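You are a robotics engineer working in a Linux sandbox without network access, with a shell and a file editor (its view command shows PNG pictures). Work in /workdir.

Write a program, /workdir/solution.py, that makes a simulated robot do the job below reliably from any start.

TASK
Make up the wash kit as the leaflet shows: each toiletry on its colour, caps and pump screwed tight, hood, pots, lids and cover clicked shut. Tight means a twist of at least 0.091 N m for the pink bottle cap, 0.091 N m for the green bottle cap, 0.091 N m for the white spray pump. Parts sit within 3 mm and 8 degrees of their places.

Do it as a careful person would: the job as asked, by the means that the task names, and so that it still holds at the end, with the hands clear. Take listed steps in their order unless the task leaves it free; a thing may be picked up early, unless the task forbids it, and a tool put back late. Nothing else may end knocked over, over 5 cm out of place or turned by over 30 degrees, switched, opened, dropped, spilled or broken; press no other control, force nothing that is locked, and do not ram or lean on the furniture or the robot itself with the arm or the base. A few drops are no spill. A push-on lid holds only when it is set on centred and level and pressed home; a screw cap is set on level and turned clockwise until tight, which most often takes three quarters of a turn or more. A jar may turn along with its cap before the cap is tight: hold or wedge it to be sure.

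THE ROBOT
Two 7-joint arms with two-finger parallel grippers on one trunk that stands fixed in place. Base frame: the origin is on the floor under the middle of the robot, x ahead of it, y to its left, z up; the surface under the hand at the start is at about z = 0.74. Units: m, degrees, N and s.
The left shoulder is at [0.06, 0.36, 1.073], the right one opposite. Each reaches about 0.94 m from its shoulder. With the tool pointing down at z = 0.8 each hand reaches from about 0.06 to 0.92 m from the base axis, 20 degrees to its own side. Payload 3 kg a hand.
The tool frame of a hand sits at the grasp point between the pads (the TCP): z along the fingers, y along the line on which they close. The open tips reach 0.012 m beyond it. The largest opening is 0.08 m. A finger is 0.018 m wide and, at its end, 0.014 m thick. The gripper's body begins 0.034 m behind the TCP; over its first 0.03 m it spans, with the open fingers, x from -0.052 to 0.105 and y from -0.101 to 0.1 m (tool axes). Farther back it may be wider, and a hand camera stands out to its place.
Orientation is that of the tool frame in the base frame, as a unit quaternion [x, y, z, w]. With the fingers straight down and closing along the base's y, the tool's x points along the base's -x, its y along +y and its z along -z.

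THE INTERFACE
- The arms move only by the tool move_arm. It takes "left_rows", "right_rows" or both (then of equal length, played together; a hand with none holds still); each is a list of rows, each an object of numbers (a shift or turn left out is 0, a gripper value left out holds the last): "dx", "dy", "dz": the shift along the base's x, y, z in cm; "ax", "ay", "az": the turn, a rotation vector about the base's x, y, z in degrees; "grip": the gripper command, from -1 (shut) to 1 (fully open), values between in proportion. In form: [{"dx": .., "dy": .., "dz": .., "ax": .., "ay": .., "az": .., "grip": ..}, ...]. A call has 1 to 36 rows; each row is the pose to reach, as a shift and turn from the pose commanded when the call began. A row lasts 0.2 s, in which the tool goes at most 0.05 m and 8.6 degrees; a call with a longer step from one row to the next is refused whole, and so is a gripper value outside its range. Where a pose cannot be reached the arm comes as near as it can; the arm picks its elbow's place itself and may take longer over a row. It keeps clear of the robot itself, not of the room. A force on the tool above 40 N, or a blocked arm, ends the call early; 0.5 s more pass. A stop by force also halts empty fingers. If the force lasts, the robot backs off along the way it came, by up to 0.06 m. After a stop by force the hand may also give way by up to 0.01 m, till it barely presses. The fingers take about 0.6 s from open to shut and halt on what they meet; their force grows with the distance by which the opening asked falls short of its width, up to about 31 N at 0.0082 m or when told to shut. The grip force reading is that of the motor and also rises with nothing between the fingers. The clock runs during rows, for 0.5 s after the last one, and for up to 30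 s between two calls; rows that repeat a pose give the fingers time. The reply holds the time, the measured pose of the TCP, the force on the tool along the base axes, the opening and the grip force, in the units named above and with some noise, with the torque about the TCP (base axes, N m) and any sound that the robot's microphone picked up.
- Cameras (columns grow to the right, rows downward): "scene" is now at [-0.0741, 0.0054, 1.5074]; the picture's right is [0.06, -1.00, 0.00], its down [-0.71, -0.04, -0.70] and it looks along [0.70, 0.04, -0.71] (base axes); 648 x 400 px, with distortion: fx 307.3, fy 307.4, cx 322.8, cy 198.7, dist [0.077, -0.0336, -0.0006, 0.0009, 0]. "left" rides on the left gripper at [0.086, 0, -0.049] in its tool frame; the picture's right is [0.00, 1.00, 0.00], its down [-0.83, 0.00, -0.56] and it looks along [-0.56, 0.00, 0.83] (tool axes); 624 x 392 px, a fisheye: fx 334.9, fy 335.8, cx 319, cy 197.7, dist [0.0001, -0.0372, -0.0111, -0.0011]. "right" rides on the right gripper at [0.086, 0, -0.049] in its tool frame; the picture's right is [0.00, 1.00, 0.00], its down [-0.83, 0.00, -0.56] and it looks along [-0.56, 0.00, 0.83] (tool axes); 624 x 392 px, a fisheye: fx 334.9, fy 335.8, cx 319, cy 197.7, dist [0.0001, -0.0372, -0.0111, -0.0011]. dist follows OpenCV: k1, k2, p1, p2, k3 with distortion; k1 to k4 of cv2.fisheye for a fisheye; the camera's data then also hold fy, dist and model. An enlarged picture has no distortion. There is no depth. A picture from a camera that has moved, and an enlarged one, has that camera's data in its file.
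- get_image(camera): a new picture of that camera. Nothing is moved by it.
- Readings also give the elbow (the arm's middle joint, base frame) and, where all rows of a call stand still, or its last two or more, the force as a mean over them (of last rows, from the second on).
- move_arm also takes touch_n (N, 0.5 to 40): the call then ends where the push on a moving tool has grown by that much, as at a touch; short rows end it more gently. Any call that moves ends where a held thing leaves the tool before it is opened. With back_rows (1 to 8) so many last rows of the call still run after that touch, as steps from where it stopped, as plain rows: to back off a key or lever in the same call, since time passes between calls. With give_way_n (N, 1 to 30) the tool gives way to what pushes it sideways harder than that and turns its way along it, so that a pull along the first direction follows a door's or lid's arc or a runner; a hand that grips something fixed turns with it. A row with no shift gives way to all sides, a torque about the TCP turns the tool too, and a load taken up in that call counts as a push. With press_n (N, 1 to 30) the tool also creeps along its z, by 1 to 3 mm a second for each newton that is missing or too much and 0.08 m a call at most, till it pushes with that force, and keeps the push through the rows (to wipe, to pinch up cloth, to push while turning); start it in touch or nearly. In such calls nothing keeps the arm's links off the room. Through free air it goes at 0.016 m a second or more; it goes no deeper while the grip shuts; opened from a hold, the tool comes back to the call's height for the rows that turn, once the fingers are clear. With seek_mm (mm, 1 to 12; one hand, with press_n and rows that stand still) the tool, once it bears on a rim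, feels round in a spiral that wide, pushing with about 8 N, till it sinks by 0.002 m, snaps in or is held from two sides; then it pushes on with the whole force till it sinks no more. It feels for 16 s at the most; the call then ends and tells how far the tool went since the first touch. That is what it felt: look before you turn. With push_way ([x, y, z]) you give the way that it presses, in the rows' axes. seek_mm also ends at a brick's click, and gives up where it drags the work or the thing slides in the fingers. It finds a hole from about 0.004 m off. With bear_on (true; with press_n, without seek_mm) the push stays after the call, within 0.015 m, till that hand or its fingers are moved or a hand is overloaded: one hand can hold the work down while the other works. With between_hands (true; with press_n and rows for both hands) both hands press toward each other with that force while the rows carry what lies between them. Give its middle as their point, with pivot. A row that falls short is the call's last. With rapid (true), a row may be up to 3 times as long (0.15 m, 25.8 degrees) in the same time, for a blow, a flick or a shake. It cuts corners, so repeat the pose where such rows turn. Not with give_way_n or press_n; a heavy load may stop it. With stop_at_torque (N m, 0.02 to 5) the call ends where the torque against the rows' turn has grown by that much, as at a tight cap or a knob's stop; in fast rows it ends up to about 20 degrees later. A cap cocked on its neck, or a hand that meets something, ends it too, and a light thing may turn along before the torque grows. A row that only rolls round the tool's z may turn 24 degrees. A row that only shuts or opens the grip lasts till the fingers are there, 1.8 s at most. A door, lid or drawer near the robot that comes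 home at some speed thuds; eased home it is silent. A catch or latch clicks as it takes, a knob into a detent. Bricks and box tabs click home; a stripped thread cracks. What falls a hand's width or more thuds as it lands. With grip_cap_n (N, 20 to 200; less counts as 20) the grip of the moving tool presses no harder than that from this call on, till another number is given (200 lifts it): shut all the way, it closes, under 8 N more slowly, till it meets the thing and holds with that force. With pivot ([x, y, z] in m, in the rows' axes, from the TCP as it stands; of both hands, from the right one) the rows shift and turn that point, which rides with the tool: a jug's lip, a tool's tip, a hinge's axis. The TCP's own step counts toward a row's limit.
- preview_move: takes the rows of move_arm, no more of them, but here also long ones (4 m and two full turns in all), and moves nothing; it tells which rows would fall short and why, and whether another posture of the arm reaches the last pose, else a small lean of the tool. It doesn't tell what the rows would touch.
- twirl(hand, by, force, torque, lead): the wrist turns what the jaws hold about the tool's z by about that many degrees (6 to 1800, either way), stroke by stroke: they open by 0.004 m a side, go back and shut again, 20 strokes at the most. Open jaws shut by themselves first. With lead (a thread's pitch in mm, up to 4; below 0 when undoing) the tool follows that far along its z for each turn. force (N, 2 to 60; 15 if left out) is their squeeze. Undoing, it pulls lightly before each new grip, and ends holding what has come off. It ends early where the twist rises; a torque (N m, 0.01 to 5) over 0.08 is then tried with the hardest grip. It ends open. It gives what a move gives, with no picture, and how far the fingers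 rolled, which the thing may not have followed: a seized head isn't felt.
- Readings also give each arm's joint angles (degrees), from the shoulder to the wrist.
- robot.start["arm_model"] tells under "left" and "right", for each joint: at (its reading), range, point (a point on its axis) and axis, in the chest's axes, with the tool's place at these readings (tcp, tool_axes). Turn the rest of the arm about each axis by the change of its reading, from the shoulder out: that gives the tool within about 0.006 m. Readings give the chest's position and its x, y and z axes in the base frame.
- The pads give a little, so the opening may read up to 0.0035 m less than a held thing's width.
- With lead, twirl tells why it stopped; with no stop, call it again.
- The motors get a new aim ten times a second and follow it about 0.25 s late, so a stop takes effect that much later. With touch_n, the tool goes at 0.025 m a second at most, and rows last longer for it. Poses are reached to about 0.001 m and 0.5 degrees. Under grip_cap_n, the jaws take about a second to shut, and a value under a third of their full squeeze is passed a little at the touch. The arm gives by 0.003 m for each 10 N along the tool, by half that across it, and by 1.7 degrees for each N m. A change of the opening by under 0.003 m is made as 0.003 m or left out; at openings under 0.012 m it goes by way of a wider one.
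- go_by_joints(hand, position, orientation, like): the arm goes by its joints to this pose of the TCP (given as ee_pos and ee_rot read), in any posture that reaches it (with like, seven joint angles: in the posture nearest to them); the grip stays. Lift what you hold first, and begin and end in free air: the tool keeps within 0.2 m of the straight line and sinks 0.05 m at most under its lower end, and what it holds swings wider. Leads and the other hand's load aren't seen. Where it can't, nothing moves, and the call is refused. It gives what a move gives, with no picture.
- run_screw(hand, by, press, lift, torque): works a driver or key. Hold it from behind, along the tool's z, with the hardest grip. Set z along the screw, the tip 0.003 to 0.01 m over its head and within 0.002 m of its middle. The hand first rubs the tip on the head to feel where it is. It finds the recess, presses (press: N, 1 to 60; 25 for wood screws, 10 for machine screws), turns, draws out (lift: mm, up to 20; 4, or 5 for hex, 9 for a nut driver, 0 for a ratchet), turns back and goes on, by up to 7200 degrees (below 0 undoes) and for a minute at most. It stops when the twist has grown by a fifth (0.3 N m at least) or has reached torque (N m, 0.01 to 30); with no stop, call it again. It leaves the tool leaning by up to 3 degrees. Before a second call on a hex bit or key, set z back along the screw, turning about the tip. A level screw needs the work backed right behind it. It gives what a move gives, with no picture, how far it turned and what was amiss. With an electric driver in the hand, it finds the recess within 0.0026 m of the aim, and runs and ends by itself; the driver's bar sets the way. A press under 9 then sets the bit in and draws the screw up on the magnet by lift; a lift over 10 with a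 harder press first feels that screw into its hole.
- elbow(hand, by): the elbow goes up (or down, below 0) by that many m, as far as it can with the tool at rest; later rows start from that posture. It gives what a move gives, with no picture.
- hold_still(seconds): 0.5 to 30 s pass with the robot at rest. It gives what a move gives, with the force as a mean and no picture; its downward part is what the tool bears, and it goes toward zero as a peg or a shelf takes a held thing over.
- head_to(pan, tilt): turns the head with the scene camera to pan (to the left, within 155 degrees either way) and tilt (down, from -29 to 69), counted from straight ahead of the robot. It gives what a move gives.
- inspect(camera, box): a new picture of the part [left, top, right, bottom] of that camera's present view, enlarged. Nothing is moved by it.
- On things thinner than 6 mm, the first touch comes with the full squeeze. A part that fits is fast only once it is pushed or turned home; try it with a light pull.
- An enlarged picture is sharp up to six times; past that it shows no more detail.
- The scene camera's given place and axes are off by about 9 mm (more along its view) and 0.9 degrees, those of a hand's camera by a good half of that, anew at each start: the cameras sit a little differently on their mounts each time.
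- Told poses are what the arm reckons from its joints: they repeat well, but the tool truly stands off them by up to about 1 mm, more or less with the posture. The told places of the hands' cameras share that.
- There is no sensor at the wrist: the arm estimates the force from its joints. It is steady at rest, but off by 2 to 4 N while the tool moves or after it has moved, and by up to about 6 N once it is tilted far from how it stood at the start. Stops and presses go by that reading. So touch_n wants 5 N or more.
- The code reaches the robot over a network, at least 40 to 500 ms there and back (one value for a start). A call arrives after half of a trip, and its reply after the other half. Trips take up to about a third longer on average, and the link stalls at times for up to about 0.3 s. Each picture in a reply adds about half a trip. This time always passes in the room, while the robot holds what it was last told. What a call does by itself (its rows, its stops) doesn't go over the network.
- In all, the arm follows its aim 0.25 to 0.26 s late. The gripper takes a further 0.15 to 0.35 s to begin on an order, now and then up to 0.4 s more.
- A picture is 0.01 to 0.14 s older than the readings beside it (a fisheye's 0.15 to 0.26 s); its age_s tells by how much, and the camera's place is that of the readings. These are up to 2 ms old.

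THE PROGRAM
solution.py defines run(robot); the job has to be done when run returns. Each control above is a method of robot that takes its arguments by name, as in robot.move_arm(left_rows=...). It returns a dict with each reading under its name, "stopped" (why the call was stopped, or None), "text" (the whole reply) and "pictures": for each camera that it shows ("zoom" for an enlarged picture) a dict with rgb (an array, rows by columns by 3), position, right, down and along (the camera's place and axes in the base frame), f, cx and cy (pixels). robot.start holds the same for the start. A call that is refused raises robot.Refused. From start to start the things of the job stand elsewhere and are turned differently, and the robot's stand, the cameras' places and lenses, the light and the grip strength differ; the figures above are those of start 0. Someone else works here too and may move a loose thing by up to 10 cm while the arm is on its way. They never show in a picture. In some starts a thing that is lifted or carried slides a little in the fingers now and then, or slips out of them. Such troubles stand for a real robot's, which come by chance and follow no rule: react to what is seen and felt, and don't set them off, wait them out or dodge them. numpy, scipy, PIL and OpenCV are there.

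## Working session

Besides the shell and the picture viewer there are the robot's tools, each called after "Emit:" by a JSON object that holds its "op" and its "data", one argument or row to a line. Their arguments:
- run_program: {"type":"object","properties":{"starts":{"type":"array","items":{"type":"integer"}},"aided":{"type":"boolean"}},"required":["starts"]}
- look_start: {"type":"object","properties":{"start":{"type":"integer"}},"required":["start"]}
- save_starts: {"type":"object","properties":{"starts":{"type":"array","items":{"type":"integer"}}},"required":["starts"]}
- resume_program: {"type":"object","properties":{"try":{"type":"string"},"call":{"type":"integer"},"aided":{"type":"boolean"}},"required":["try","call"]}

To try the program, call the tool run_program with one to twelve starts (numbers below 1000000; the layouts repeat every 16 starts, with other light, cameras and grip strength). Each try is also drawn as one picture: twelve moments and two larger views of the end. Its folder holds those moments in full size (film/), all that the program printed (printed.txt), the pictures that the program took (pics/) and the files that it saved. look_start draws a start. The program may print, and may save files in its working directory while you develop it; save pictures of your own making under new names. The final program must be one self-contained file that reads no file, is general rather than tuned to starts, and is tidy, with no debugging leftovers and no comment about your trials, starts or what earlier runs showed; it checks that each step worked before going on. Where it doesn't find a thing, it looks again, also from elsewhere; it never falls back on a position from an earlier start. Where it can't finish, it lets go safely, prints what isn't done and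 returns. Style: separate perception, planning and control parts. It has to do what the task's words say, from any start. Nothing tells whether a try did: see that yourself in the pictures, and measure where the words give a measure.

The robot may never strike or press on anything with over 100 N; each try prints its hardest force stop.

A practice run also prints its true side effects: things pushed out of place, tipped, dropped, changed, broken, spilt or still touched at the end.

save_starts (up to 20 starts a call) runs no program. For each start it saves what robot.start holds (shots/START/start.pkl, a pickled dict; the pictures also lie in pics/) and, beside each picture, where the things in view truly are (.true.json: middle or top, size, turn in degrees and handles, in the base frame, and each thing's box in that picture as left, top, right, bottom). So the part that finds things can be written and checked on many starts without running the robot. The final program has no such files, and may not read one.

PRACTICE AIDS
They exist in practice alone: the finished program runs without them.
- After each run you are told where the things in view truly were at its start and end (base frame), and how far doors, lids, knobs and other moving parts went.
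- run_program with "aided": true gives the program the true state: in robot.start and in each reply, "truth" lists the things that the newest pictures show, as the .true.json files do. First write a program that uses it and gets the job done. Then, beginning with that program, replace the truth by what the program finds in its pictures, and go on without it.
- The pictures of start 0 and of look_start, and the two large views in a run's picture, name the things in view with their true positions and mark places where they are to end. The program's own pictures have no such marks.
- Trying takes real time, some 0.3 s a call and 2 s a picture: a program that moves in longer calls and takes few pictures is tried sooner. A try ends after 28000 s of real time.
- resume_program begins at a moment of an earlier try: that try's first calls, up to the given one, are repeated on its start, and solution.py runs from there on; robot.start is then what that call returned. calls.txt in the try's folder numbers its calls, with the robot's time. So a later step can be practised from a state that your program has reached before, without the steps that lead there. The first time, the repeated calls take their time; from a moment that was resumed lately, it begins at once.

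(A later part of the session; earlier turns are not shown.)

View /tmp/ends_a.png

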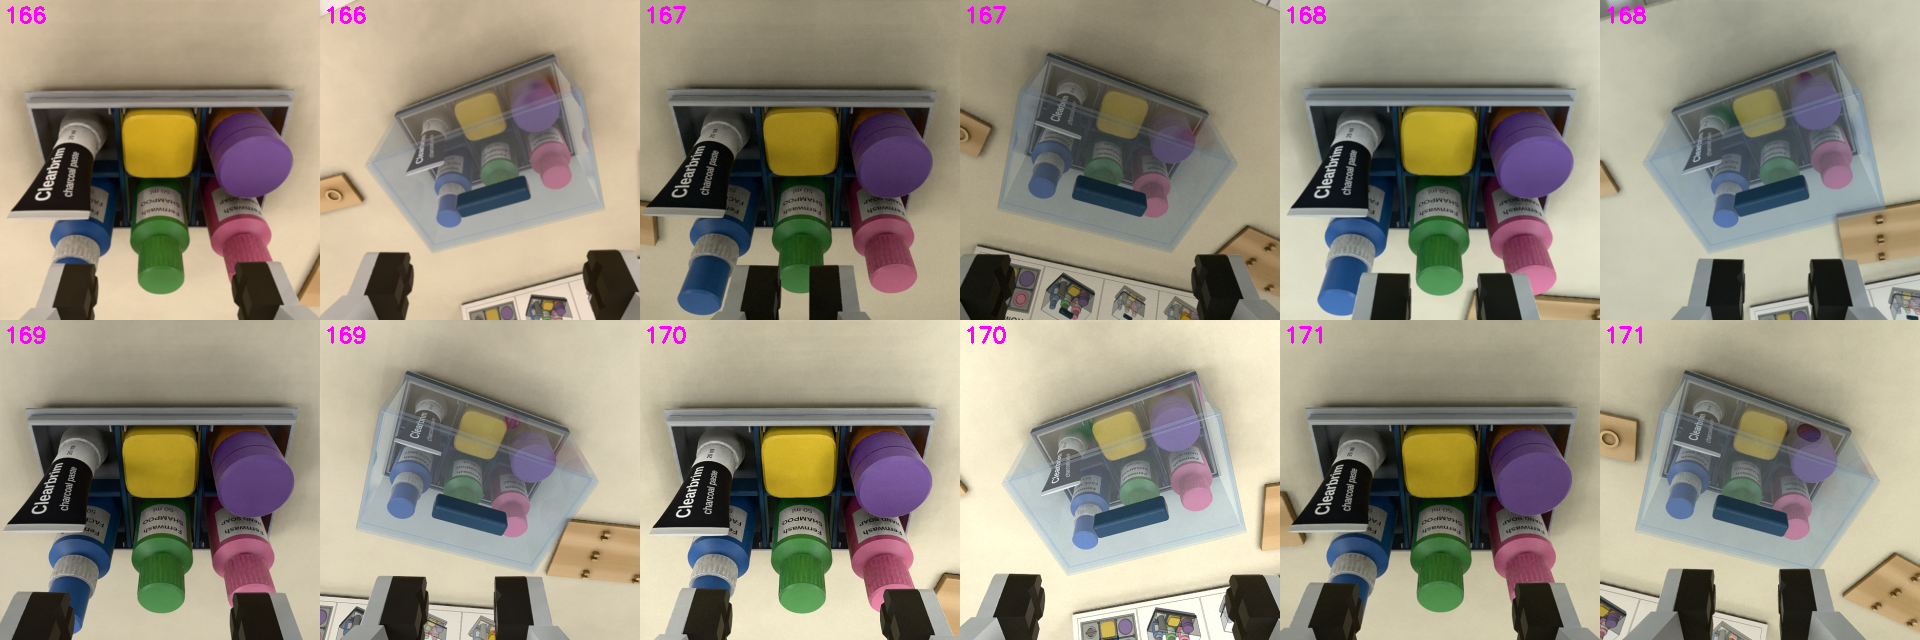

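View /tmp/ends_b.png

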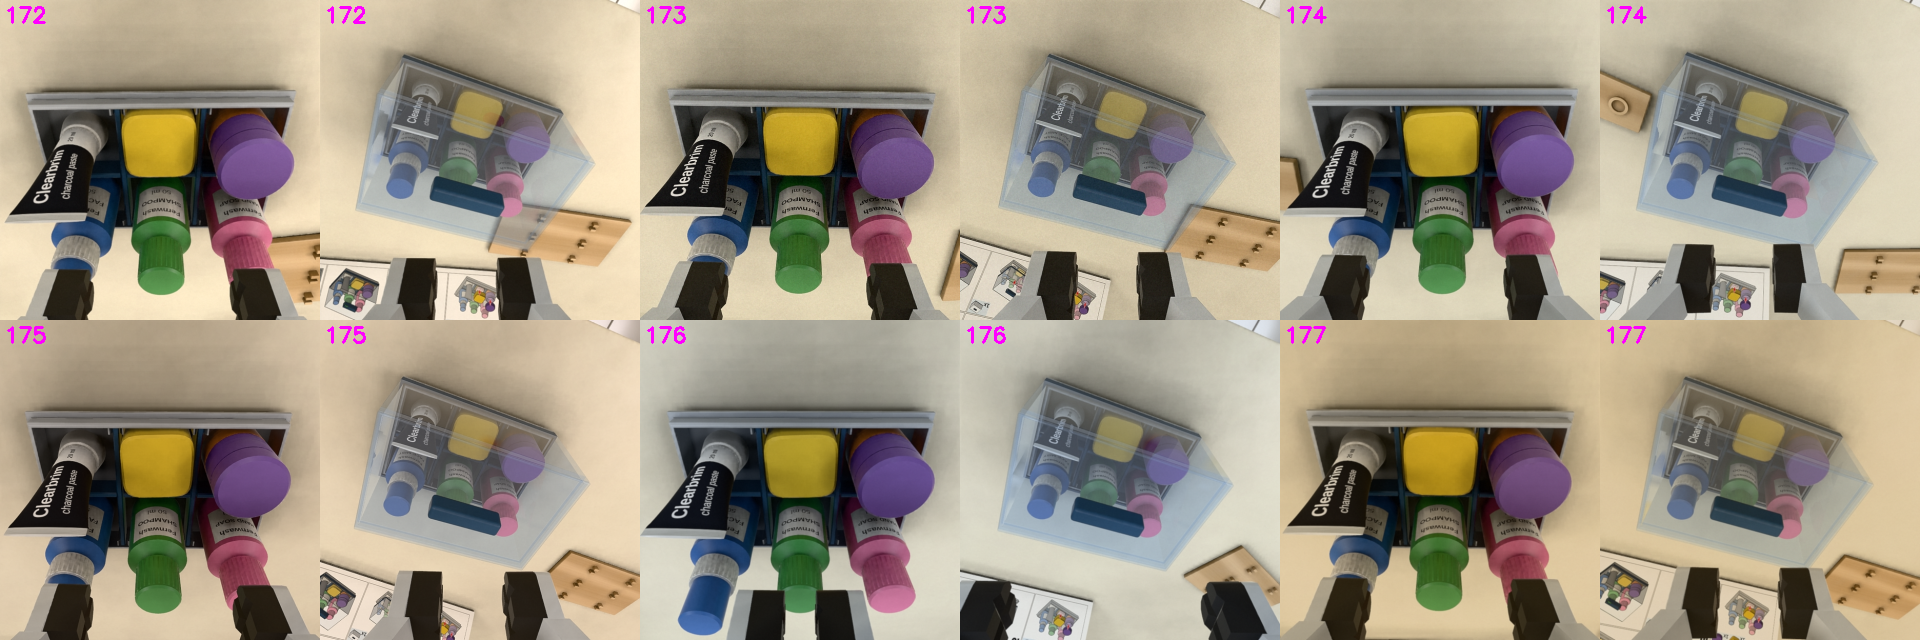

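```bash
cd /workdir && head -c 1500 runs/062_start166/calls.txt; echo; echo ...; tail -n 30 runs/062_start166/calls.txt | cut -c1-260; echo; cat runs/062_*/calls.txt | cut -c1-400 | grep -o -i -E "stopped[^,;]*|click[a-z]*|thud[a-z]*|crack[a-z]*|left the tool|slip[a-z]*" | sort | uniq -c | sort -rn | head -20
```

```text
1 3.4 s move_arm
2 7.2 s move_arm
3 7.6 s inspect
4 10.2 s move_arm
5 10.7 s inspect
6 13.7 s move_arm
7 14.2 s inspect
8 17.2 s move_arm
9 17.8 s inspect
10 20.6 s move_arm
11 21.1 s inspect
12 25.9 s move_arm
13 26.3 s inspect
14 29.5 s move_arm
15 30.0 s inspect
16 33.2 s move_arm
17 33.7 s inspect
18 36.7 s move_arm
19 37.1 s inspect
20 41.7 s move_arm
21 42.2 s inspect
22 45.9 s move_arm
23 46.4 s inspect
24 50.2 s move_arm
25 50.7 s inspect
26 54.0 s move_arm
27 54.5 s inspect
28 64.7 s move_arm
29 69.1 s move_arm
30 69.5 s inspect
31 72.2 s move_arm
32 72.6 s inspect
33 75.6 s move_arm
34 76.1 s inspect
35 79.1 s move_arm
36 79.6 s inspect
37 82.4 s move_arm
38 82.8 s inspect
39 87.6 s move_arm
40 88.0 s inspect
41 91.2 s move_arm
42 91.8 s inspect
43 94.9 s move_arm
44 95.4 s inspect
45 98.5 s move_arm
46 99.0 s inspect
47 103.6 s move_arm
48 104.1 s inspect
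49 107.1 s move_arm
50 107.6 s inspect
51 112.3 s move_arm
52 112.7 s inspect
53 115.8 s move_arm
54 116.3 s inspect
55 149.7 s move_arm
56 155.5 s move_arm
57 157.6 s move_arm
58 165.3 s move_arm
59 169.6 s move_arm
60 175.1 s move_arm
61 177.4 s move_arm
62 185.4 s move_arm
63 190.4 s move_arm
64 190.8 s inspect
65 193.8 s move_arm
66 194.3 s inspect
67 195.1 s preview_move
68 199.1 s move_arm
69 199.6 s inspect
70 201.6 s move_arm
71 203.2 s move_arm
72 204.5 s move_arm
73 208.0 s move_arm
74 209.6 s move_arm
75 215.4 s move_arm
76 215.8 s inspect
77 220.4 s move_arm
78 220.9 s inspect
79 221.7 s preview_move
8
...
840 1964.9 s move_arm
841 1965.3 s inspect
842 1969.1 s move_arm
843 1969.6 s inspect
844 1972.7 s move_arm
845 1973.1 s inspect
846 1973.9 s preview_move
847 1977.3 s move_arm
848 1977.8 s inspect
849 1979.8 s move_arm
850 1981.3 s move_arm
851 1982.9 s move_arm
852 1983.3 s inspect
853 1992.8 s move_arm
854 1993.2 s inspect
855 1994.0 s inspect
856 1996.2 s move_arm
857 2004.5 s move_arm
858 2006.7 s move_arm
859 2008.9 s move_arm
860 2011.0 s move_arm
861 2013.2 s move_arm
862 2014.5 s move_arm
863 2016.5 s move_arm
864 2019.4 s move_arm
865 2019.9 s inspect
866 2021.8 s move_arm
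867 2022.2 s inspect
868 2024.7 s move_arm
869 2029.4 s move_arm
```

View /workdir/runs/062_start174/film.png

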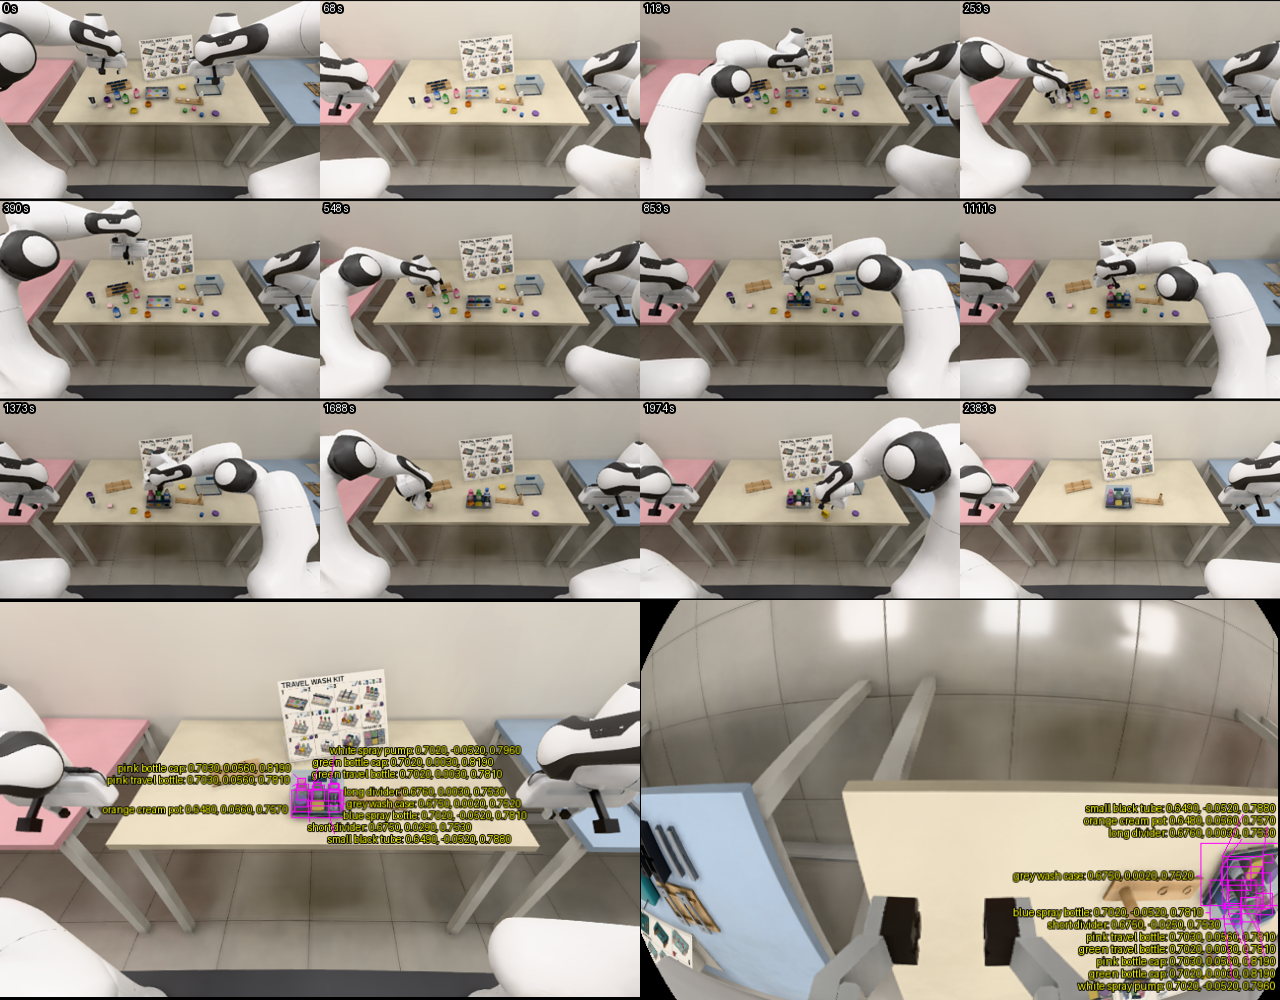

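```bash
cd /workdir && wc solution.py && grep -n -E "^(class|def) |^# " solution.py | head -150
```

```text
  2662  16851 142689 solution.py
19:class Trouble(Exception):
23:class Stopped(Trouble):
27:class NoViewpoint(Trouble):
31:class Missing(Trouble):
39:class Blocked(Trouble):
47:# ======================================================================================
48:# Geometry
49:# ======================================================================================
51:def turn(axes, angles):
55:def make_pose(place=(0, 0, 0), rotation=np.eye(3)):
61:def upright(x=0.0, y=0.0, z=0.0, yaw=0.0):
65:def twist(vector):
70:def apply(pose, points):
74:def inverse(pose):
78:def raised(pose, height):
82:def yaw_of(pose):
86:def bearing_of(pose):
90:def righted(pose, height=0.0):
95:def tilt_of(pose):
99:def wrap(angle, period=360):
103:def distance(a, b):
107:def offset(a, b):
112:def turn_between(a, b):
117:def ramp(value, zero, one):
121:# ======================================================================================
122:# The kit: each shape stands on its own z = 0, turned as in the case (x along the rows)
123:# ======================================================================================
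133:def ring(z, a, b=None, power=2, centre=(0, 0)):
141:def rectangle(z, a, b, centre=(0, 0)):
145:def lathe(*profile, power=2):
150:def block(z0, z1, a, b, centre=(0, 0)):
154:def bevelled(z0, z1, a, b, bevel):
158:def frame_bars(z0, z1, a, b, thickness):
164:def resample(loop, step):
172:def surface(pieces, step):
183:class Shape:
201:def hollow_foot(radius, power=2):
205:def bottle_shape(colour):
210:def pot_shape(colour):
215:def cap_shape(colour, radius, height, bevel, bore):
219:def divider_shape(half_length):
269:class Fitting:
282:def in_slots(x, yaw):
286:def in_cell(colour, handle=None):
315:class Fall:
343:def uncovered(shape):
348:def resting(shape, rotation):
352:# ======================================================================================
353:# Perception
354:# ======================================================================================
364:def likeness(rgb, colour):
384:def told_pose(picture):
389:class Camera:
422:class View:
480:class Edges:
495:class Sighting:
507:def outline(view, shape, pose, clutter=None):
536:def edge_scores(view, pixels, normals, kinds, steps):
552:def match_edges(view, shape, pose, span, clutter=None, vote=False):
573:def fit_shape(views, shape, guess, sigma, span, clutter=None, about=None):
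603:def standing(shape, shift=10.0, height=0.3):
608:def silhouette(view, shape, pose, shrink):
620:def colour_share(views, shape, pose, clutter):
630:def is_plausible(views, shape, pose, clutter):
638:def rough_places(view, shape, level, yaws, rest=np.eye(4)):
679:def detect(view, shape, level, clutter=None, most=5):
689:def candidates(views, shape, level):
698:def board_candidates(views, slots, level, yaws=()):
714:def detect_case(view, level, slack=0.3, filled=()):
741:def calibrate(camera, sightings, level, slack):
759:def showing(views, shape, pose, clutter, share=0.75):
765:def confirm(views, shape, pose, clutter):
774:def by_notches(views, shape, pose):
785:def detect_fallen(views, shape, level, clutter, guesses, case, is_free):
820:def leaflet_points(views, level):
835:def label_yaw(view, pose, clutter):
853:# ======================================================================================
854:# Planning
855:# ======================================================================================
870:def attitude(heading, pitch=0.0):
875:def heading_of(tool):
879:def hand_boxes(opening):
883:def finger_points(opening, step=1.5):
889:def box_gaps(points, boxes):
895:class Reach:
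964:class Obstacles:
1010:def cheapest(options, cost, most=1):
1020:def room_cost(gap, wanted=6.0, least=0.5):
1024:def viewpoint(target, heading, slant, span):
1031:def plan_look(reach, obstacles, points, heading, slant, span, screens=None, wanted=None):
1050:def plan_way(reach, obstacles, start, end, opening, margin=12.0):
1071:def plan_carry(reach, obstacles, start, end, opening, load):
1102:class Hold:
1156:class Transfer:
1163:def table_holds(shape):
1168:def fingertips_at(point, heading, pitch):
1176:def best_spin(reach, obstacles, pose, period, grasp, opening, like=None):
1190:def plan_transfers(reach, obstacles, source, goal, period, holds, most):
1207:def taking_cost(reach, obstacles, tool, opening):
1215:def fallen_grasps(reach, obstacles, shape, pose):
1232:def plan_righting(reach, obstacles, shape, pose, spots):
1258:def plan_laying(reach, obstacles, shape, pose, spots, seats):
1273:def pinched(points):
1284:def plan_lifting(reach, obstacles, shape, pose, spots):
1317:def edge_grasps(reach, obstacles, shape, pose):
1328:def plan_handover(giver, taker, obstacles, shape, pose):
1348:def setting_down(reach, obstacles, spots, way, like):
1356:def way_in(shape, goal, entry):
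1365:def plan_push(reach, obstacles, top, opening):
1381:def footprint(shape, *poses):
1386:def floor_gap(first, second):
1391:def free_spots(reach, shape, pose, footprints, most=10):
1405:def plan_drawing(reach, obstacles, shape, pose, footprints):
1420:def rack_goal(reach, rack, leaflet):
1430:def case_goal(reaches, case, fixed, loose, reserved):
1452:def levelled(shape, pose):
1464:class World:
1573:# ======================================================================================
1574:# Control
1575:# ======================================================================================
1582:class Grasp:
1593:class Arm:
1728:class Crew:
1779:def surroundings(points, margin):
1787:class Lookout:
2075:class Handler:
2364:# ======================================================================================
2365:# The job
2366:# ======================================================================================
2368:class Job:
2653:def run(robot):
```

```bash
cd /workdir && cat src/5_job.py
```

```text
# ======================================================================================
# The job
# ======================================================================================

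class Job:
    """fastened: the parts that need no more pressing; silent: those of them that were not heard to click;
    amiss: whether a part was last seen off its place; shifting: the parts that are being set aside."""

    def __init__(self, robot):
        self.world = World()
        self.crew = Crew(robot, self.world)
        self.lookout = Lookout(self.crew)
        self.handler = Handler(self.crew, self.lookout)
        self.rack_home, self.done, self.amiss = None, [], {}
        self.fastened, self.silent, self.shifting = set(), set(), set()

    def persist(self, action, *arguments, attempts=8):
        """Does something; after trouble it frees the hand, finds what has gone astray, and tries again."""
        last = None
        for _ in range(attempts):
            try:
                if last:
                    self.recover(last)
                return action(*arguments)
            except Trouble as trouble:
                note("TROUBLE", trouble, arm=self.crew.busy)
                last = trouble
        raise last

    def recover(self, trouble):
        world, arm, name = self.world, self.crew.busy, getattr(trouble, "name", None)
        place = arm.pose
        if arm.grasp and isinstance(trouble, Missing) and name == arm.grasp.name:
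            fallen = raised(arm.pose @ arm.grasp.pose, arm.table - (arm.pose @ arm.grasp.pose)[2, 3])
            self.handler.let_go(arm)
            if world.is_packed(name):
                return
            world.poses[name] = fallen
        elif arm.grasp:
            self.handler.put_back(arm)
        if isinstance(trouble, Missing):
            self.lookout.search("case" if name in self.done else name)
        elif isinstance(trouble, Blocked):
            self.make_way(name, trouble.parts, trouble.room)
        elif isinstance(trouble, Stopped):
            self.lookout.look_over(arm, place, place)

    def make_way(self, name, parts, room):
        """Moves the parts that hinder the taking of one, or else that one itself. The cover is the last to be moved."""
        world, awkward = self.world, "cover" in parts or not parts
        low = world.has_fallen(name) or name in world.loose() and SHAPES[name].height < 30
        if awkward and name in set(world.loose()) - self.shifting:
            return self.clear_away(name, [])
        if parts and not (awkward and world.has_fallen(name)):
            try:
                for part in parts:
                    self.clear_away(part, room)
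                return
            except Trouble:
                if self.crew.busy.grasp or not low:
                    raise
        if low and not self.handler.lift_out(name):
            if world.is_askew_on_seat(name):
                self.handler.press_home(self.crew.busy, name, world.poses[name], PUSHES[:1])
            else:
                self.handler.draw_clear(name)

    def clear_away(self, name, keep_free):
        """Sets a part aside, unless that is what has led here."""
        if name not in self.shifting:
            self.shifting.add(name)
            try:
                self.persist(self.set_aside, name, keep_free, attempts=4)
            finally:
                self.shifting.remove(name)

    def set_aside(self, name, keep_free):
        """Moves a loose part to a free spot in easy reach."""
        world, shape = self.world, SHAPES[name]
        self.stand_up(name)
        self.lookout.look_over(self.crew.arm_for(world.poses[name][1, 3]), world.poses[name], world.poses[name])
        arm = self.crew.arm_for(world.poses[name][1, 3])
        self.lookout.measure(arm, name)
        spots = free_spots(arm.reach, shape, world.standing(name, arm.table), [*world.footprints(name).values(), *keep_free])
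        spots = [spot for spot in spots if offset(spot, world.poses[name]) > 20]
        if not spots:
            raise Trouble(f"there is no free spot for the {name}")
        goal = next((spot for spot in spots if self.handler.transfers(arm, name, spot, table_holds(shape), shape.symmetry)), spots[0])
        way = self.handler.choose(arm, name, goal, table_holds(shape), shape.symmetry)
        note("set aside", name, world.poses[name], goal)
        self.handler.take(arm, name, way)
        goal = goal @ upright(yaw=way.spins[1])
        self.handler.carry(arm, goal, 0)
        self.handler.lower(arm, goal, 0)
        self.handler.let_go(arm)
        world.poses[name], world.bases[name] = goal, None

    def stand_up(self, name):
        """Sets a part that has fallen over on its foot again."""
        for _ in range(6):
            if self.world.has_fallen(name):
                self.lookout.check_fallen(self.crew.arm_for(self.world.poses[name][1, 3]), name)
            if not self.world.is_lying(name):
                return
            self.handler.hand_over(name) if SHAPES[name] in DIVIDERS else self.handler.turn_over(name)
        raise Trouble(f"the {name} does not stay upright")

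    def arrange(self):
        """Brings the case, and the long divider on its rack, within easy reach."""
        world, left = self.world, self.crew.left
        self.rack_home = world.poses["rack"]
        drawn = rack_goal(left.reach, self.rack_home, Obstacles(world.scenery, left.table))
        prints = world.footprints("case")
        loose = [prints[name] for name in world.loose() if name != "cover"]
        fixed = [prints["cover"], prints["stand"], prints["rack"]]
        goal = case_goal([arm.reach for arm in self.crew.arms], world.poses["case"], fixed, loose, footprint(RACK, drawn))
        note("arrange: case", world.poses["case"], "->", goal, "rack pull", offset(drawn, self.rack_home))
        self.clear_floor(footprint(CASE, world.poses["case"], goal), footprint(RACK, self.rack_home, drawn))
        if goal is not world.poses["case"]:
            self.persist(self.move_case, goal)
        self.persist(self.move_rack, drawn)

    def clear_floor(self, *sweeps):
        """Sets aside the loose parts that stand where something is to slide."""
        for name in self.world.loose():
            standing_on = footprint(SHAPES[name], self.world.poses[name])
            if name != "cover" and min(floor_gap(standing_on, sweep) for sweep in sweeps) < 8:
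                self.clear_away(name, sweeps)

    def ready_to_slide(self, name, goal):
        """Makes sure that the case or the rack has a free way, and gives the arm that is to draw it."""
        self.lookout.look_over(self.crew.use(self.crew.left), self.world.poses[name], goal)
        self.clear_floor(footprint(SHAPES[name], self.world.poses[name], goal))
        return self.crew.use(self.crew.left)

    def move_case(self, goal):
        arm = self.ready_to_slide("case", goal)
        self.lookout.measure(arm, "case")
        self.handler.drag(arm, "case", goal, WALL_HOLDS)
        self.world.put("case", goal)

    def move_rack(self, goal):
        """Draws the rack along by the divider that is nearest."""
        world = self.world
        if offset(goal, world.poses["rack"]) > 1:
            arm = self.ready_to_slide("rack", goal)
            nearest = min(world.riders("rack"), key=lambda name: apply(inverse(goal), world.poses[name][:3, 3])[1])
            self.lookout.measure(arm, nearest)
            end = goal @ inverse(world.poses["rack"]) @ world.poses[nearest]
            self.handler.drag(arm, nearest, end, RACK_HOLDS, world.riders("rack"))
            world.put("rack", goal)

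    def pick_arm(self, name):
        """The arm that takes a part to its seat most easily."""
        def effort(arm):
            ways = self.handler.transfers(arm, name, self.world.aim(name), HOLDS[SHAPES[name]], SHAPES[name].symmetry)
            return ways[0][0] + (arm is not self.crew.busy) if ways else 1000 - arm.reach.sign * self.world.poses[name][1, 3]

        return self.crew.use(min(self.crew.arms, key=effort))

    def mount(self, name):
        """Finds a part and what marks its seat, takes it there and fastens it."""
        world, handler, fitting, shape = self.world, self.handler, FITTINGS[name], SHAPES[name]
        mark = fitting.mark or fitting.base
        self.lookout.look_over(self.pick_arm(name), world.poses[name], world.seat(name))
        arm = self.pick_arm(name)
        self.lookout.measure(arm, mark)
        view = self.lookout.measure(arm, name)
        if "bottle" in name and not world.is_lying(name):
            self.lookout.read_label(arm, name, view)
        self.lookout.look_over(arm, world.poses[name], world.seat(name))
        if world.is_lying(name):
            raise Trouble(f"the {name} has fallen over")
        way = handler.choose(self.crew.use(arm), name, world.aim(name), HOLDS[shape], shape.symmetry)
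        handler.take(arm, name, way)
        handler.carry(arm, world.aim(name) @ upright(yaw=way.spins[1]), fitting.entry)
        self.lookout.glance(arm, mark, world.seat(name)[:3, 3] if mark == "case" else None)
        goal = world.aim(name) @ upright(yaw=way.spins[1])
        try:
            tool = handler.lower(arm, goal, fitting.entry, fitting.rest, way.hold.drop)
        except Trouble as trouble:
            if not way.hold.drop or not isinstance(trouble, Missing) and not fitting.fastening:
                raise
        world.poses[name], world.bases[name] = world.seat(name), fitting.base
        if fitting.fastening == "screw":
            handler.screw(arm, goal)
        elif fitting.fastening and not way.hold.drop:
            handler.push(arm, tool, PUSHES if fitting.fastening == "click" else PUSHES[:1])
        handler.let_go(arm)
        if arm.clicked or fitting.fastening not in ("click", "press"):
            self.fastened.add(name)

    def screw_down(self, name):
        """Screws tight a part that has been let go on its bottle."""
        world, arm, fitting = self.world, self.crew.use(self.crew.right), FITTINGS[name]
        self.lookout.measure(arm, fitting.base)
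        sighting = self.lookout.examine(arm, name)
        if not (sighting and world.is_packed(name)):
            raise Missing(name)
        above = np.clip(sighting.pose[2, 3] - world.seat(name)[2, 3], 0, THREAD)
        world.poses[name] = raised(world.seat(name), above)
        self.handler.take(arm, name, self.handler.choose(arm, name, world.seat(name), HOLDS[SHAPES[name]], 0), fitting.base)
        world.poses[name] = world.seat(name)
        self.handler.screw(arm, world.seat(name), (THREAD - above) * TURN_PER_MM)
        self.handler.let_go(arm)

    def press_down(self, name):
        """Presses home a part that has been let go on its seat."""
        arm, fitting = self.crew.busy, FITTINGS[name]
        clicks = fitting.fastening in ("click", "press")
        self.lookout.measure(arm, fitting.mark or name)
        lying = self.lookout.lie_of(arm, name) if fitting.mark else self.world.seat(name)
        if not self.handler.press_home(arm, name, lying, PUSHES if clicks else PUSHES[:1]) and clicks:
            self.silent.add(name)

    def true_up(self, name):
        """Looks whether a part is on its place, and moves it there with its stack if it is not."""
        world, arm, handle = self.world, self.crew.busy, FITTINGS[name].handle
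        foot = world.foot(name)
        self.amiss[foot] = True
        for tries_left in range(3)[::-1]:
            view = self.lookout.measure(arm, name, "case")
            if "bottle" in foot and handle:
                self.lookout.read_label(arm, foot, view)
            pose, symmetry = world.poses[foot], SHAPES[foot].symmetry
            wanted = world.seat(foot) @ (ROOM_FOR_SOAP_LID if name == "purple pot" else np.eye(4))
            askew = wrap(yaw_of(pose) - yaw_of(wanted), symmetry) if symmetry else 0.0
            note("  CHECK", name, (inverse(wanted) @ pose)[:2, 3], askew)
            self.amiss[foot] = name != "purple pot" and (offset(pose, wanted) > 3 or abs(askew) > 8)
            if not (handle and tries_left) or offset(pose, wanted) < (0.8 if name == "purple pot" else 1.3) and abs(askew) < 3.5:
                break
            self.handler.shift(arm, handle, (wanted - pose)[:2, 3], -askew)

    def check_slots(self, name):
        """Makes sure that both ends of a divider are down in their slots."""
        self.lookout.measure(self.crew.busy, "case")
        if not self.lookout.examine(self.crew.busy, name):
            raise Missing(name)
        if not self.world.is_packed(name):
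            raise Trouble(f"the {name} is not in its slots")

    def pack(self, name):
        """Puts a part in its place. The rack goes back while there is still a divider to draw it by,
        and the tall parts are looked over before the cover has to pass them."""
        if self.world.riders("rack") == [name] and offset(self.world.poses["rack"], self.rack_home) > 10:
            self.move_rack(self.rack_home)
        self.stand_up(name)
        if not self.world.is_packed(name):
            for tall in TALL_PARTS if name == "cover" else ():
                self.true_up(tall)
            self.mount(name)
        if SHAPES[name] in DIVIDERS:
            self.check_slots(name)
        else:
            if FITTINGS[name].rest and name not in self.fastened:
                self.screw_down(name) if FITTINGS[name].fastening == "screw" else self.press_down(name)
                self.fastened.add(name)
            self.true_up(name)
        self.done.append(name)

    def pack_all(self, names):
        """Packs the parts of a step of the leaflet. One that cannot be had yet is tried again after the others."""
        waiting = []
        for name in names:
            try:
                self.persist(self.pack, name)
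            except Trouble:
                if self.crew.busy.grasp or name == names[-1] and not waiting:
                    raise
                waiting.append(name)
        for name in waiting:
            self.persist(self.pack, name)

    def review(self):
        """Looks through the cover whether the tall parts in the corners still stand."""
        world, view = self.world, self.lookout.view_of(self.crew.busy, ["cover", "case"])
        for name in ("pink cap", "hood", "tube"):
            shape = VEILED_TUBE if name == "tube" else SHAPES[name]
            sighting = fit_shape([view], shape, world.poses[name], standing(shape, 2), 3, world.cloud("cover", name))
            note("  review", name, sighting.support)
            self.amiss[world.foot(name)] |= sighting.support < 0.25

    def steps(self):
        return [(self.lookout.survey,), (self.arrange,), *((self.pack_all, names) for names in LEAFLET), (self.review,)]

    def withdraw(self):
        """Frees the hand that worked last, and takes it clear."""
        arm = self.crew.busy
        if arm.grasp:
            self.handler.put_back(arm)
        arm.move(raised(arm.aim, 60), speed=100)
        self.crew.park(arm)


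def run(robot):
    job = Job(robot)
    for steps in (job.steps(), [(job.withdraw,)]):
        try:
            for step, *arguments in steps:
                step(*arguments)
        except Exception as trouble:
            print(f"Stopped: {trouble}.")
    left = [name for name in FITTINGS if name not in job.done or name in job.silent or job.amiss.get(name)]
    print(f"Not done: {', '.join(left)}." if left else "The wash kit is made up.")
```

```bash
cd /workdir && sed -n 1,46p solution.py && sed -n 225,350p solution.py
```

```text
"""Makes up the travel wash kit in the leaflet's order, with two arms and their hand cameras.

Lengths are in mm, angles in degrees; a pose is a 4 x 4 matrix in the base frame.
The parts: geometry, the kit's shapes, perception, planning, control, and the job itself.
"""
import itertools
import re
from contextlib import suppress
from dataclasses import dataclass, replace
from functools import cached_property

import cv2
import numpy as np
from scipy.ndimage import gaussian_filter1d, maximum_filter1d, uniform_filter1d
from scipy.optimize import least_squares
from scipy.spatial.transform import Rotation


class Trouble(Exception):
    """A step did not work out."""


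class Stopped(Trouble):
    """A hand has met something that was not foreseen."""


class NoViewpoint(Trouble):
    """No camera can get to see a place."""


class Missing(Trouble):
    """A thing is not where it was."""

    def __init__(self, name):
        super().__init__(f"the {name} is not where it was")
        self.name = name


class Blocked(Trouble):
    """A hand cannot move a thing, unless some loose parts keep off the room that it needs."""

    def __init__(self, name, parts=(), room=()):
        super().__init__(f"there is no way to take the {name}")
        self.name, self.parts, self.room = name, parts, room


             + [(rectangle(RIM - 0.2, 79.1, 52.05), "hollow")],
             frame_bars(0, RIM, 82, 55, 3) + frame_bars(11, LEDGE, 85.7, 58.6, 3.6))
DIVIDERS = LONG_DIVIDER, SHORT_DIVIDER = divider_shape(78.5), divider_shape(51.5)
NOTCHES = {LONG_DIVIDER: ((-27, 0, 14.8), (27, 0, 14.8)), SHORT_DIVIDER: ((0, 0, 4.3),)}
NOZZLE = Shape("white", 0, [lathe((8.0, 10), (9.7, 10)), lathe((9.7, 4.6), (16.1, 2.9))],
               [(ring(16.2, 1.2), "hollow")], [lathe((0, 6.9), (8, 6.9))], step=2.5)
PUMP = Shape("white", 0, [lathe((53.5, 13.6), (68.4, 13.7)), lathe((68.4, 9), (73.7, 9)), lathe((73.7, 6.5), (86.2, 6.5))],
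             others=[lathe((0, 2), (53.5, 2))])
HOLDER = Shape("yellow", 90, [lathe((0, 22.8), (8.3, 23), power=SQUARE),
                              lathe((8.3, 20.3), (14.8, 20.3), (15.5, 19.5), power=SQUARE)],
               [(ring(15.4, 17.4, power=SQUARE), "hollow")])
SOAP = Shape("soap", 90, [lathe((0, 13.4), (3, 16.4), (18.1, 16.4), (21.1, 13.4), power=SQUARE)])
SOAP_LID = Shape("yellow", 90, [lathe((0, 23.1), (19.3, 23.2), (20.9, 21.6), power=SQUARE)], [hollow_foot(20.4, SQUARE)])
TUBE_CAP = Shape("white", 0, [lathe((0, 16.5), (15, 14.5), (17, 13), (37, 13))], step=2)
TUBE = Shape("black", 180, [lathe((37.3, 12.7, 11.2), (52, 14.2, 9.4)), lathe((52, 14.2, 9.4), (68, 16.2, 5.1)),
                            lathe((68, 16.2, 5.1), (82.7, 19, 0.6))],
             others=[*TUBE_CAP.pieces, block(83, 89, 19, 1)], faced=True)
VEILED_TUBE = Shape("print", 180, TUBE.pieces)  # as it shows through the cover
COVER = Shape("navy", 180, [bevelled(96.7, 114.2, 29.4, 7, 1.4)], others=[block(0, 98.3, 85.8, 58.9)],
              frames=[block(0, 7.9, 85.8, 58.9)], step=6)
RACK = Shape("wood", 360, [block(0, 8, 96, 58)], others=[block(8, 14.5, 4, 6.5, (x, y)) for x in (-40, 40) for y in (-40, 0, 40)], step=5)
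STAND = Shape("wood", 360, [block(0, 8, 96, 26)], others=[lathe((8, 10), (65, 10)) + (67, 0, 0)], step=5)
LEAFLET_SLOPE = np.array([130.0, 0.0, 268.0])

SHAPES = {
    "long divider": LONG_DIVIDER, "first short divider": SHORT_DIVIDER, "second short divider": SHORT_DIVIDER,
    "pink bottle": bottle_shape("pink"), "green bottle": bottle_shape("green"), "blue bottle": bottle_shape("blue"),
    "first nozzle": NOZZLE, "second nozzle": NOZZLE, "pump": PUMP,
    "pink cap": cap_shape("pink", 13.7, 22.9, 1, 10.5), "green cap": cap_shape("green", 13.7, 22.9, 1, 10.5),
    "hood": cap_shape("blue", 11.8, 22.7, 0.8, 9.3),
    "orange pot": pot_shape("orange"), "soap holder": HOLDER, "tube": TUBE,
    "soap": SOAP, "purple pot": pot_shape("purple"),
    "soap lid": SOAP_LID, "pot lid": cap_shape("purple", 21.7, 12.3, 1.7, 18.4), "cover": COVER,
    "case": CASE, "rack": RACK, "stand": STAND,
}
IN_CELLS = {"pink": "pink bottle", "green": "green bottle", "blue": "blue bottle",
            "orange": "orange pot", "yellow": "soap holder", "black": "tube"}
BOARDS = {  # where the parts that come on a board sit on it
    "rack": {"long divider": upright(0, 40, 8), "first short divider": upright(0, 0, 8), "second short divider": upright(0, -40, 8)},
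    "stand": {"first nozzle": upright(-69.3, 0, 8), "second nozzle": upright(-11.2, 0, 8), "pump": upright(67, 0, 12)},
}


@dataclass
class Fitting:
    """How a part goes onto its base. entry: how far above its seat it has to be in line; rest: how far above
    it it lies before it is fastened; handle: the part by which it can be lifted afterwards, with all under it;
    mark: the part that shows the seat better than the base does."""
    base: str
    seat: np.ndarray
    entry: float
    fastening: str = None
    rest: float = 0.0
    handle: str = None
    mark: str = None


def in_slots(x, yaw):
    return Fitting("case", upright(x, 0, FLOOR, yaw), RIM - FLOOR, rest=4)


def in_cell(colour, handle=None):
    return Fitting("case", upright(*CELLS[colour], FLOOR), RIM - FLOOR, handle=handle)


FITTINGS = {
    "long divider": in_slots(0, 0), "first short divider": in_slots(-27, 90), "second short divider": in_slots(27, 90),
    "pink bottle": in_cell("pink"), "green bottle": in_cell("green"), "blue bottle": in_cell("blue"),
    "first nozzle": Fitting("pink bottle", upright(z=66.7), 8, "push", 1),
    "second nozzle": Fitting("green bottle", upright(z=66.7), 8, "push", 1),
    "pump": Fitting("blue bottle", upright(z=9.5), 66, "screw", 5, "pump"),
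    "pink cap": Fitting("pink bottle", upright(z=63), 20, "screw", 5.5, "pink cap", "first nozzle"),
    "green cap": Fitting("green bottle", upright(z=63), 20, "screw", 5.5, "green cap", "second nozzle"),
    "hood": Fitting("pump", upright(z=68.4), 18, "click", 1, "hood"),
    "soap holder": in_cell("yellow"), "orange pot": in_cell("orange"), "tube": in_cell("black", "tube"),
    "soap": Fitting("soap holder", upright(z=2), 14, mark="case"),
    "purple pot": Fitting("orange pot", upright(z=20.3), 6, "press", 1, "purple pot"),
    "soap lid": Fitting("soap holder", upright(z=8.3), 15, "press", 7, mark="case"),
    "pot lid": Fitting("purple pot", upright(z=20.3), 6, "press", 1, "purple pot"),
    "cover": Fitting("case", upright(z=LEDGE), 92, "click", 1.3),
}


LEAFLET = (("long divider",), ("first short divider", "second short divider"), ("pink bottle", "green bottle", "blue bottle"),
           ("first nozzle", "second nozzle", "pump"), ("pink cap", "green cap", "hood"), ("soap holder", "orange pot", "tube"),
           ("soap", "purple pot"), ("soap lid", "pot lid"), ("cover",))
TALL_PARTS = ("pink cap", "green cap", "hood", "tube")


@dataclass
class Fall:
    """How a part may lie after a fall. tilts: about its x, the one on its side first; waists: (height, width) at
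    which the fingers can take it then; steady: the tilt from which it drops back onto its foot; drop: how far it may;
    narrowest: the least width to which it may be pinched."""
    tilts: tuple
    waists: tuple = ()
    steady: float = 0.0
    drop: float = 4.0
    narrowest: float = 6.0


FALLS = {
    **{shape: Fall((90,)) for shape in DIVIDERS},
    **{SHAPES[f"{colour} bottle"]: Fall((90,), ((46, 40),), 10) for colour in ("pink", "green", "blue")},
    **{SHAPES[f"{colour} cap"]: Fall((90, 180), ((12, 27.4),), 24) for colour in ("pink", "green")},
    **{SHAPES[f"{colour} pot"]: Fall((90, 180), ((12, 43),), 24, narrowest=42) for colour in ("orange", "purple")},
    SHAPES["hood"]: Fall((90, 180), ((12, 23.6),), 22),
    SHAPES["pot lid"]: Fall((90, 180), ((8, 43.4), (3, 43.4)), 30),
    NOZZLE: Fall((64, 139), ((8.9, 20),), 16),
    PUMP: Fall((90, 112), ((61, 27.4),), drop=20),
    HOLDER: Fall((90, 180), ((6, 46), (2, 46)), 30),
    SOAP: Fall((90,), ((11, 32.8),), 28),
    SOAP_LID: Fall((90, 180), ((11, 46.3),), 30),
    TUBE: Fall((98,), ((54, 28.8), (28, 26)), 6),
    COVER: Fall(()),
}


def uncovered(shape):
    """A shape with all that shows of it when it does not stand in anything."""
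    return Shape("white", 0, shape.pieces + shape.others, shape.rims) if shape.colour == "white" else shape


def resting(shape, rotation):
    """The pose in which a shape, so turned, lies on z = 0 with its middle over the origin."""
    return make_pose(-np.r_[(rotation @ shape.middle)[:2], (shape.points @ rotation[2]).min()], rotation)
```

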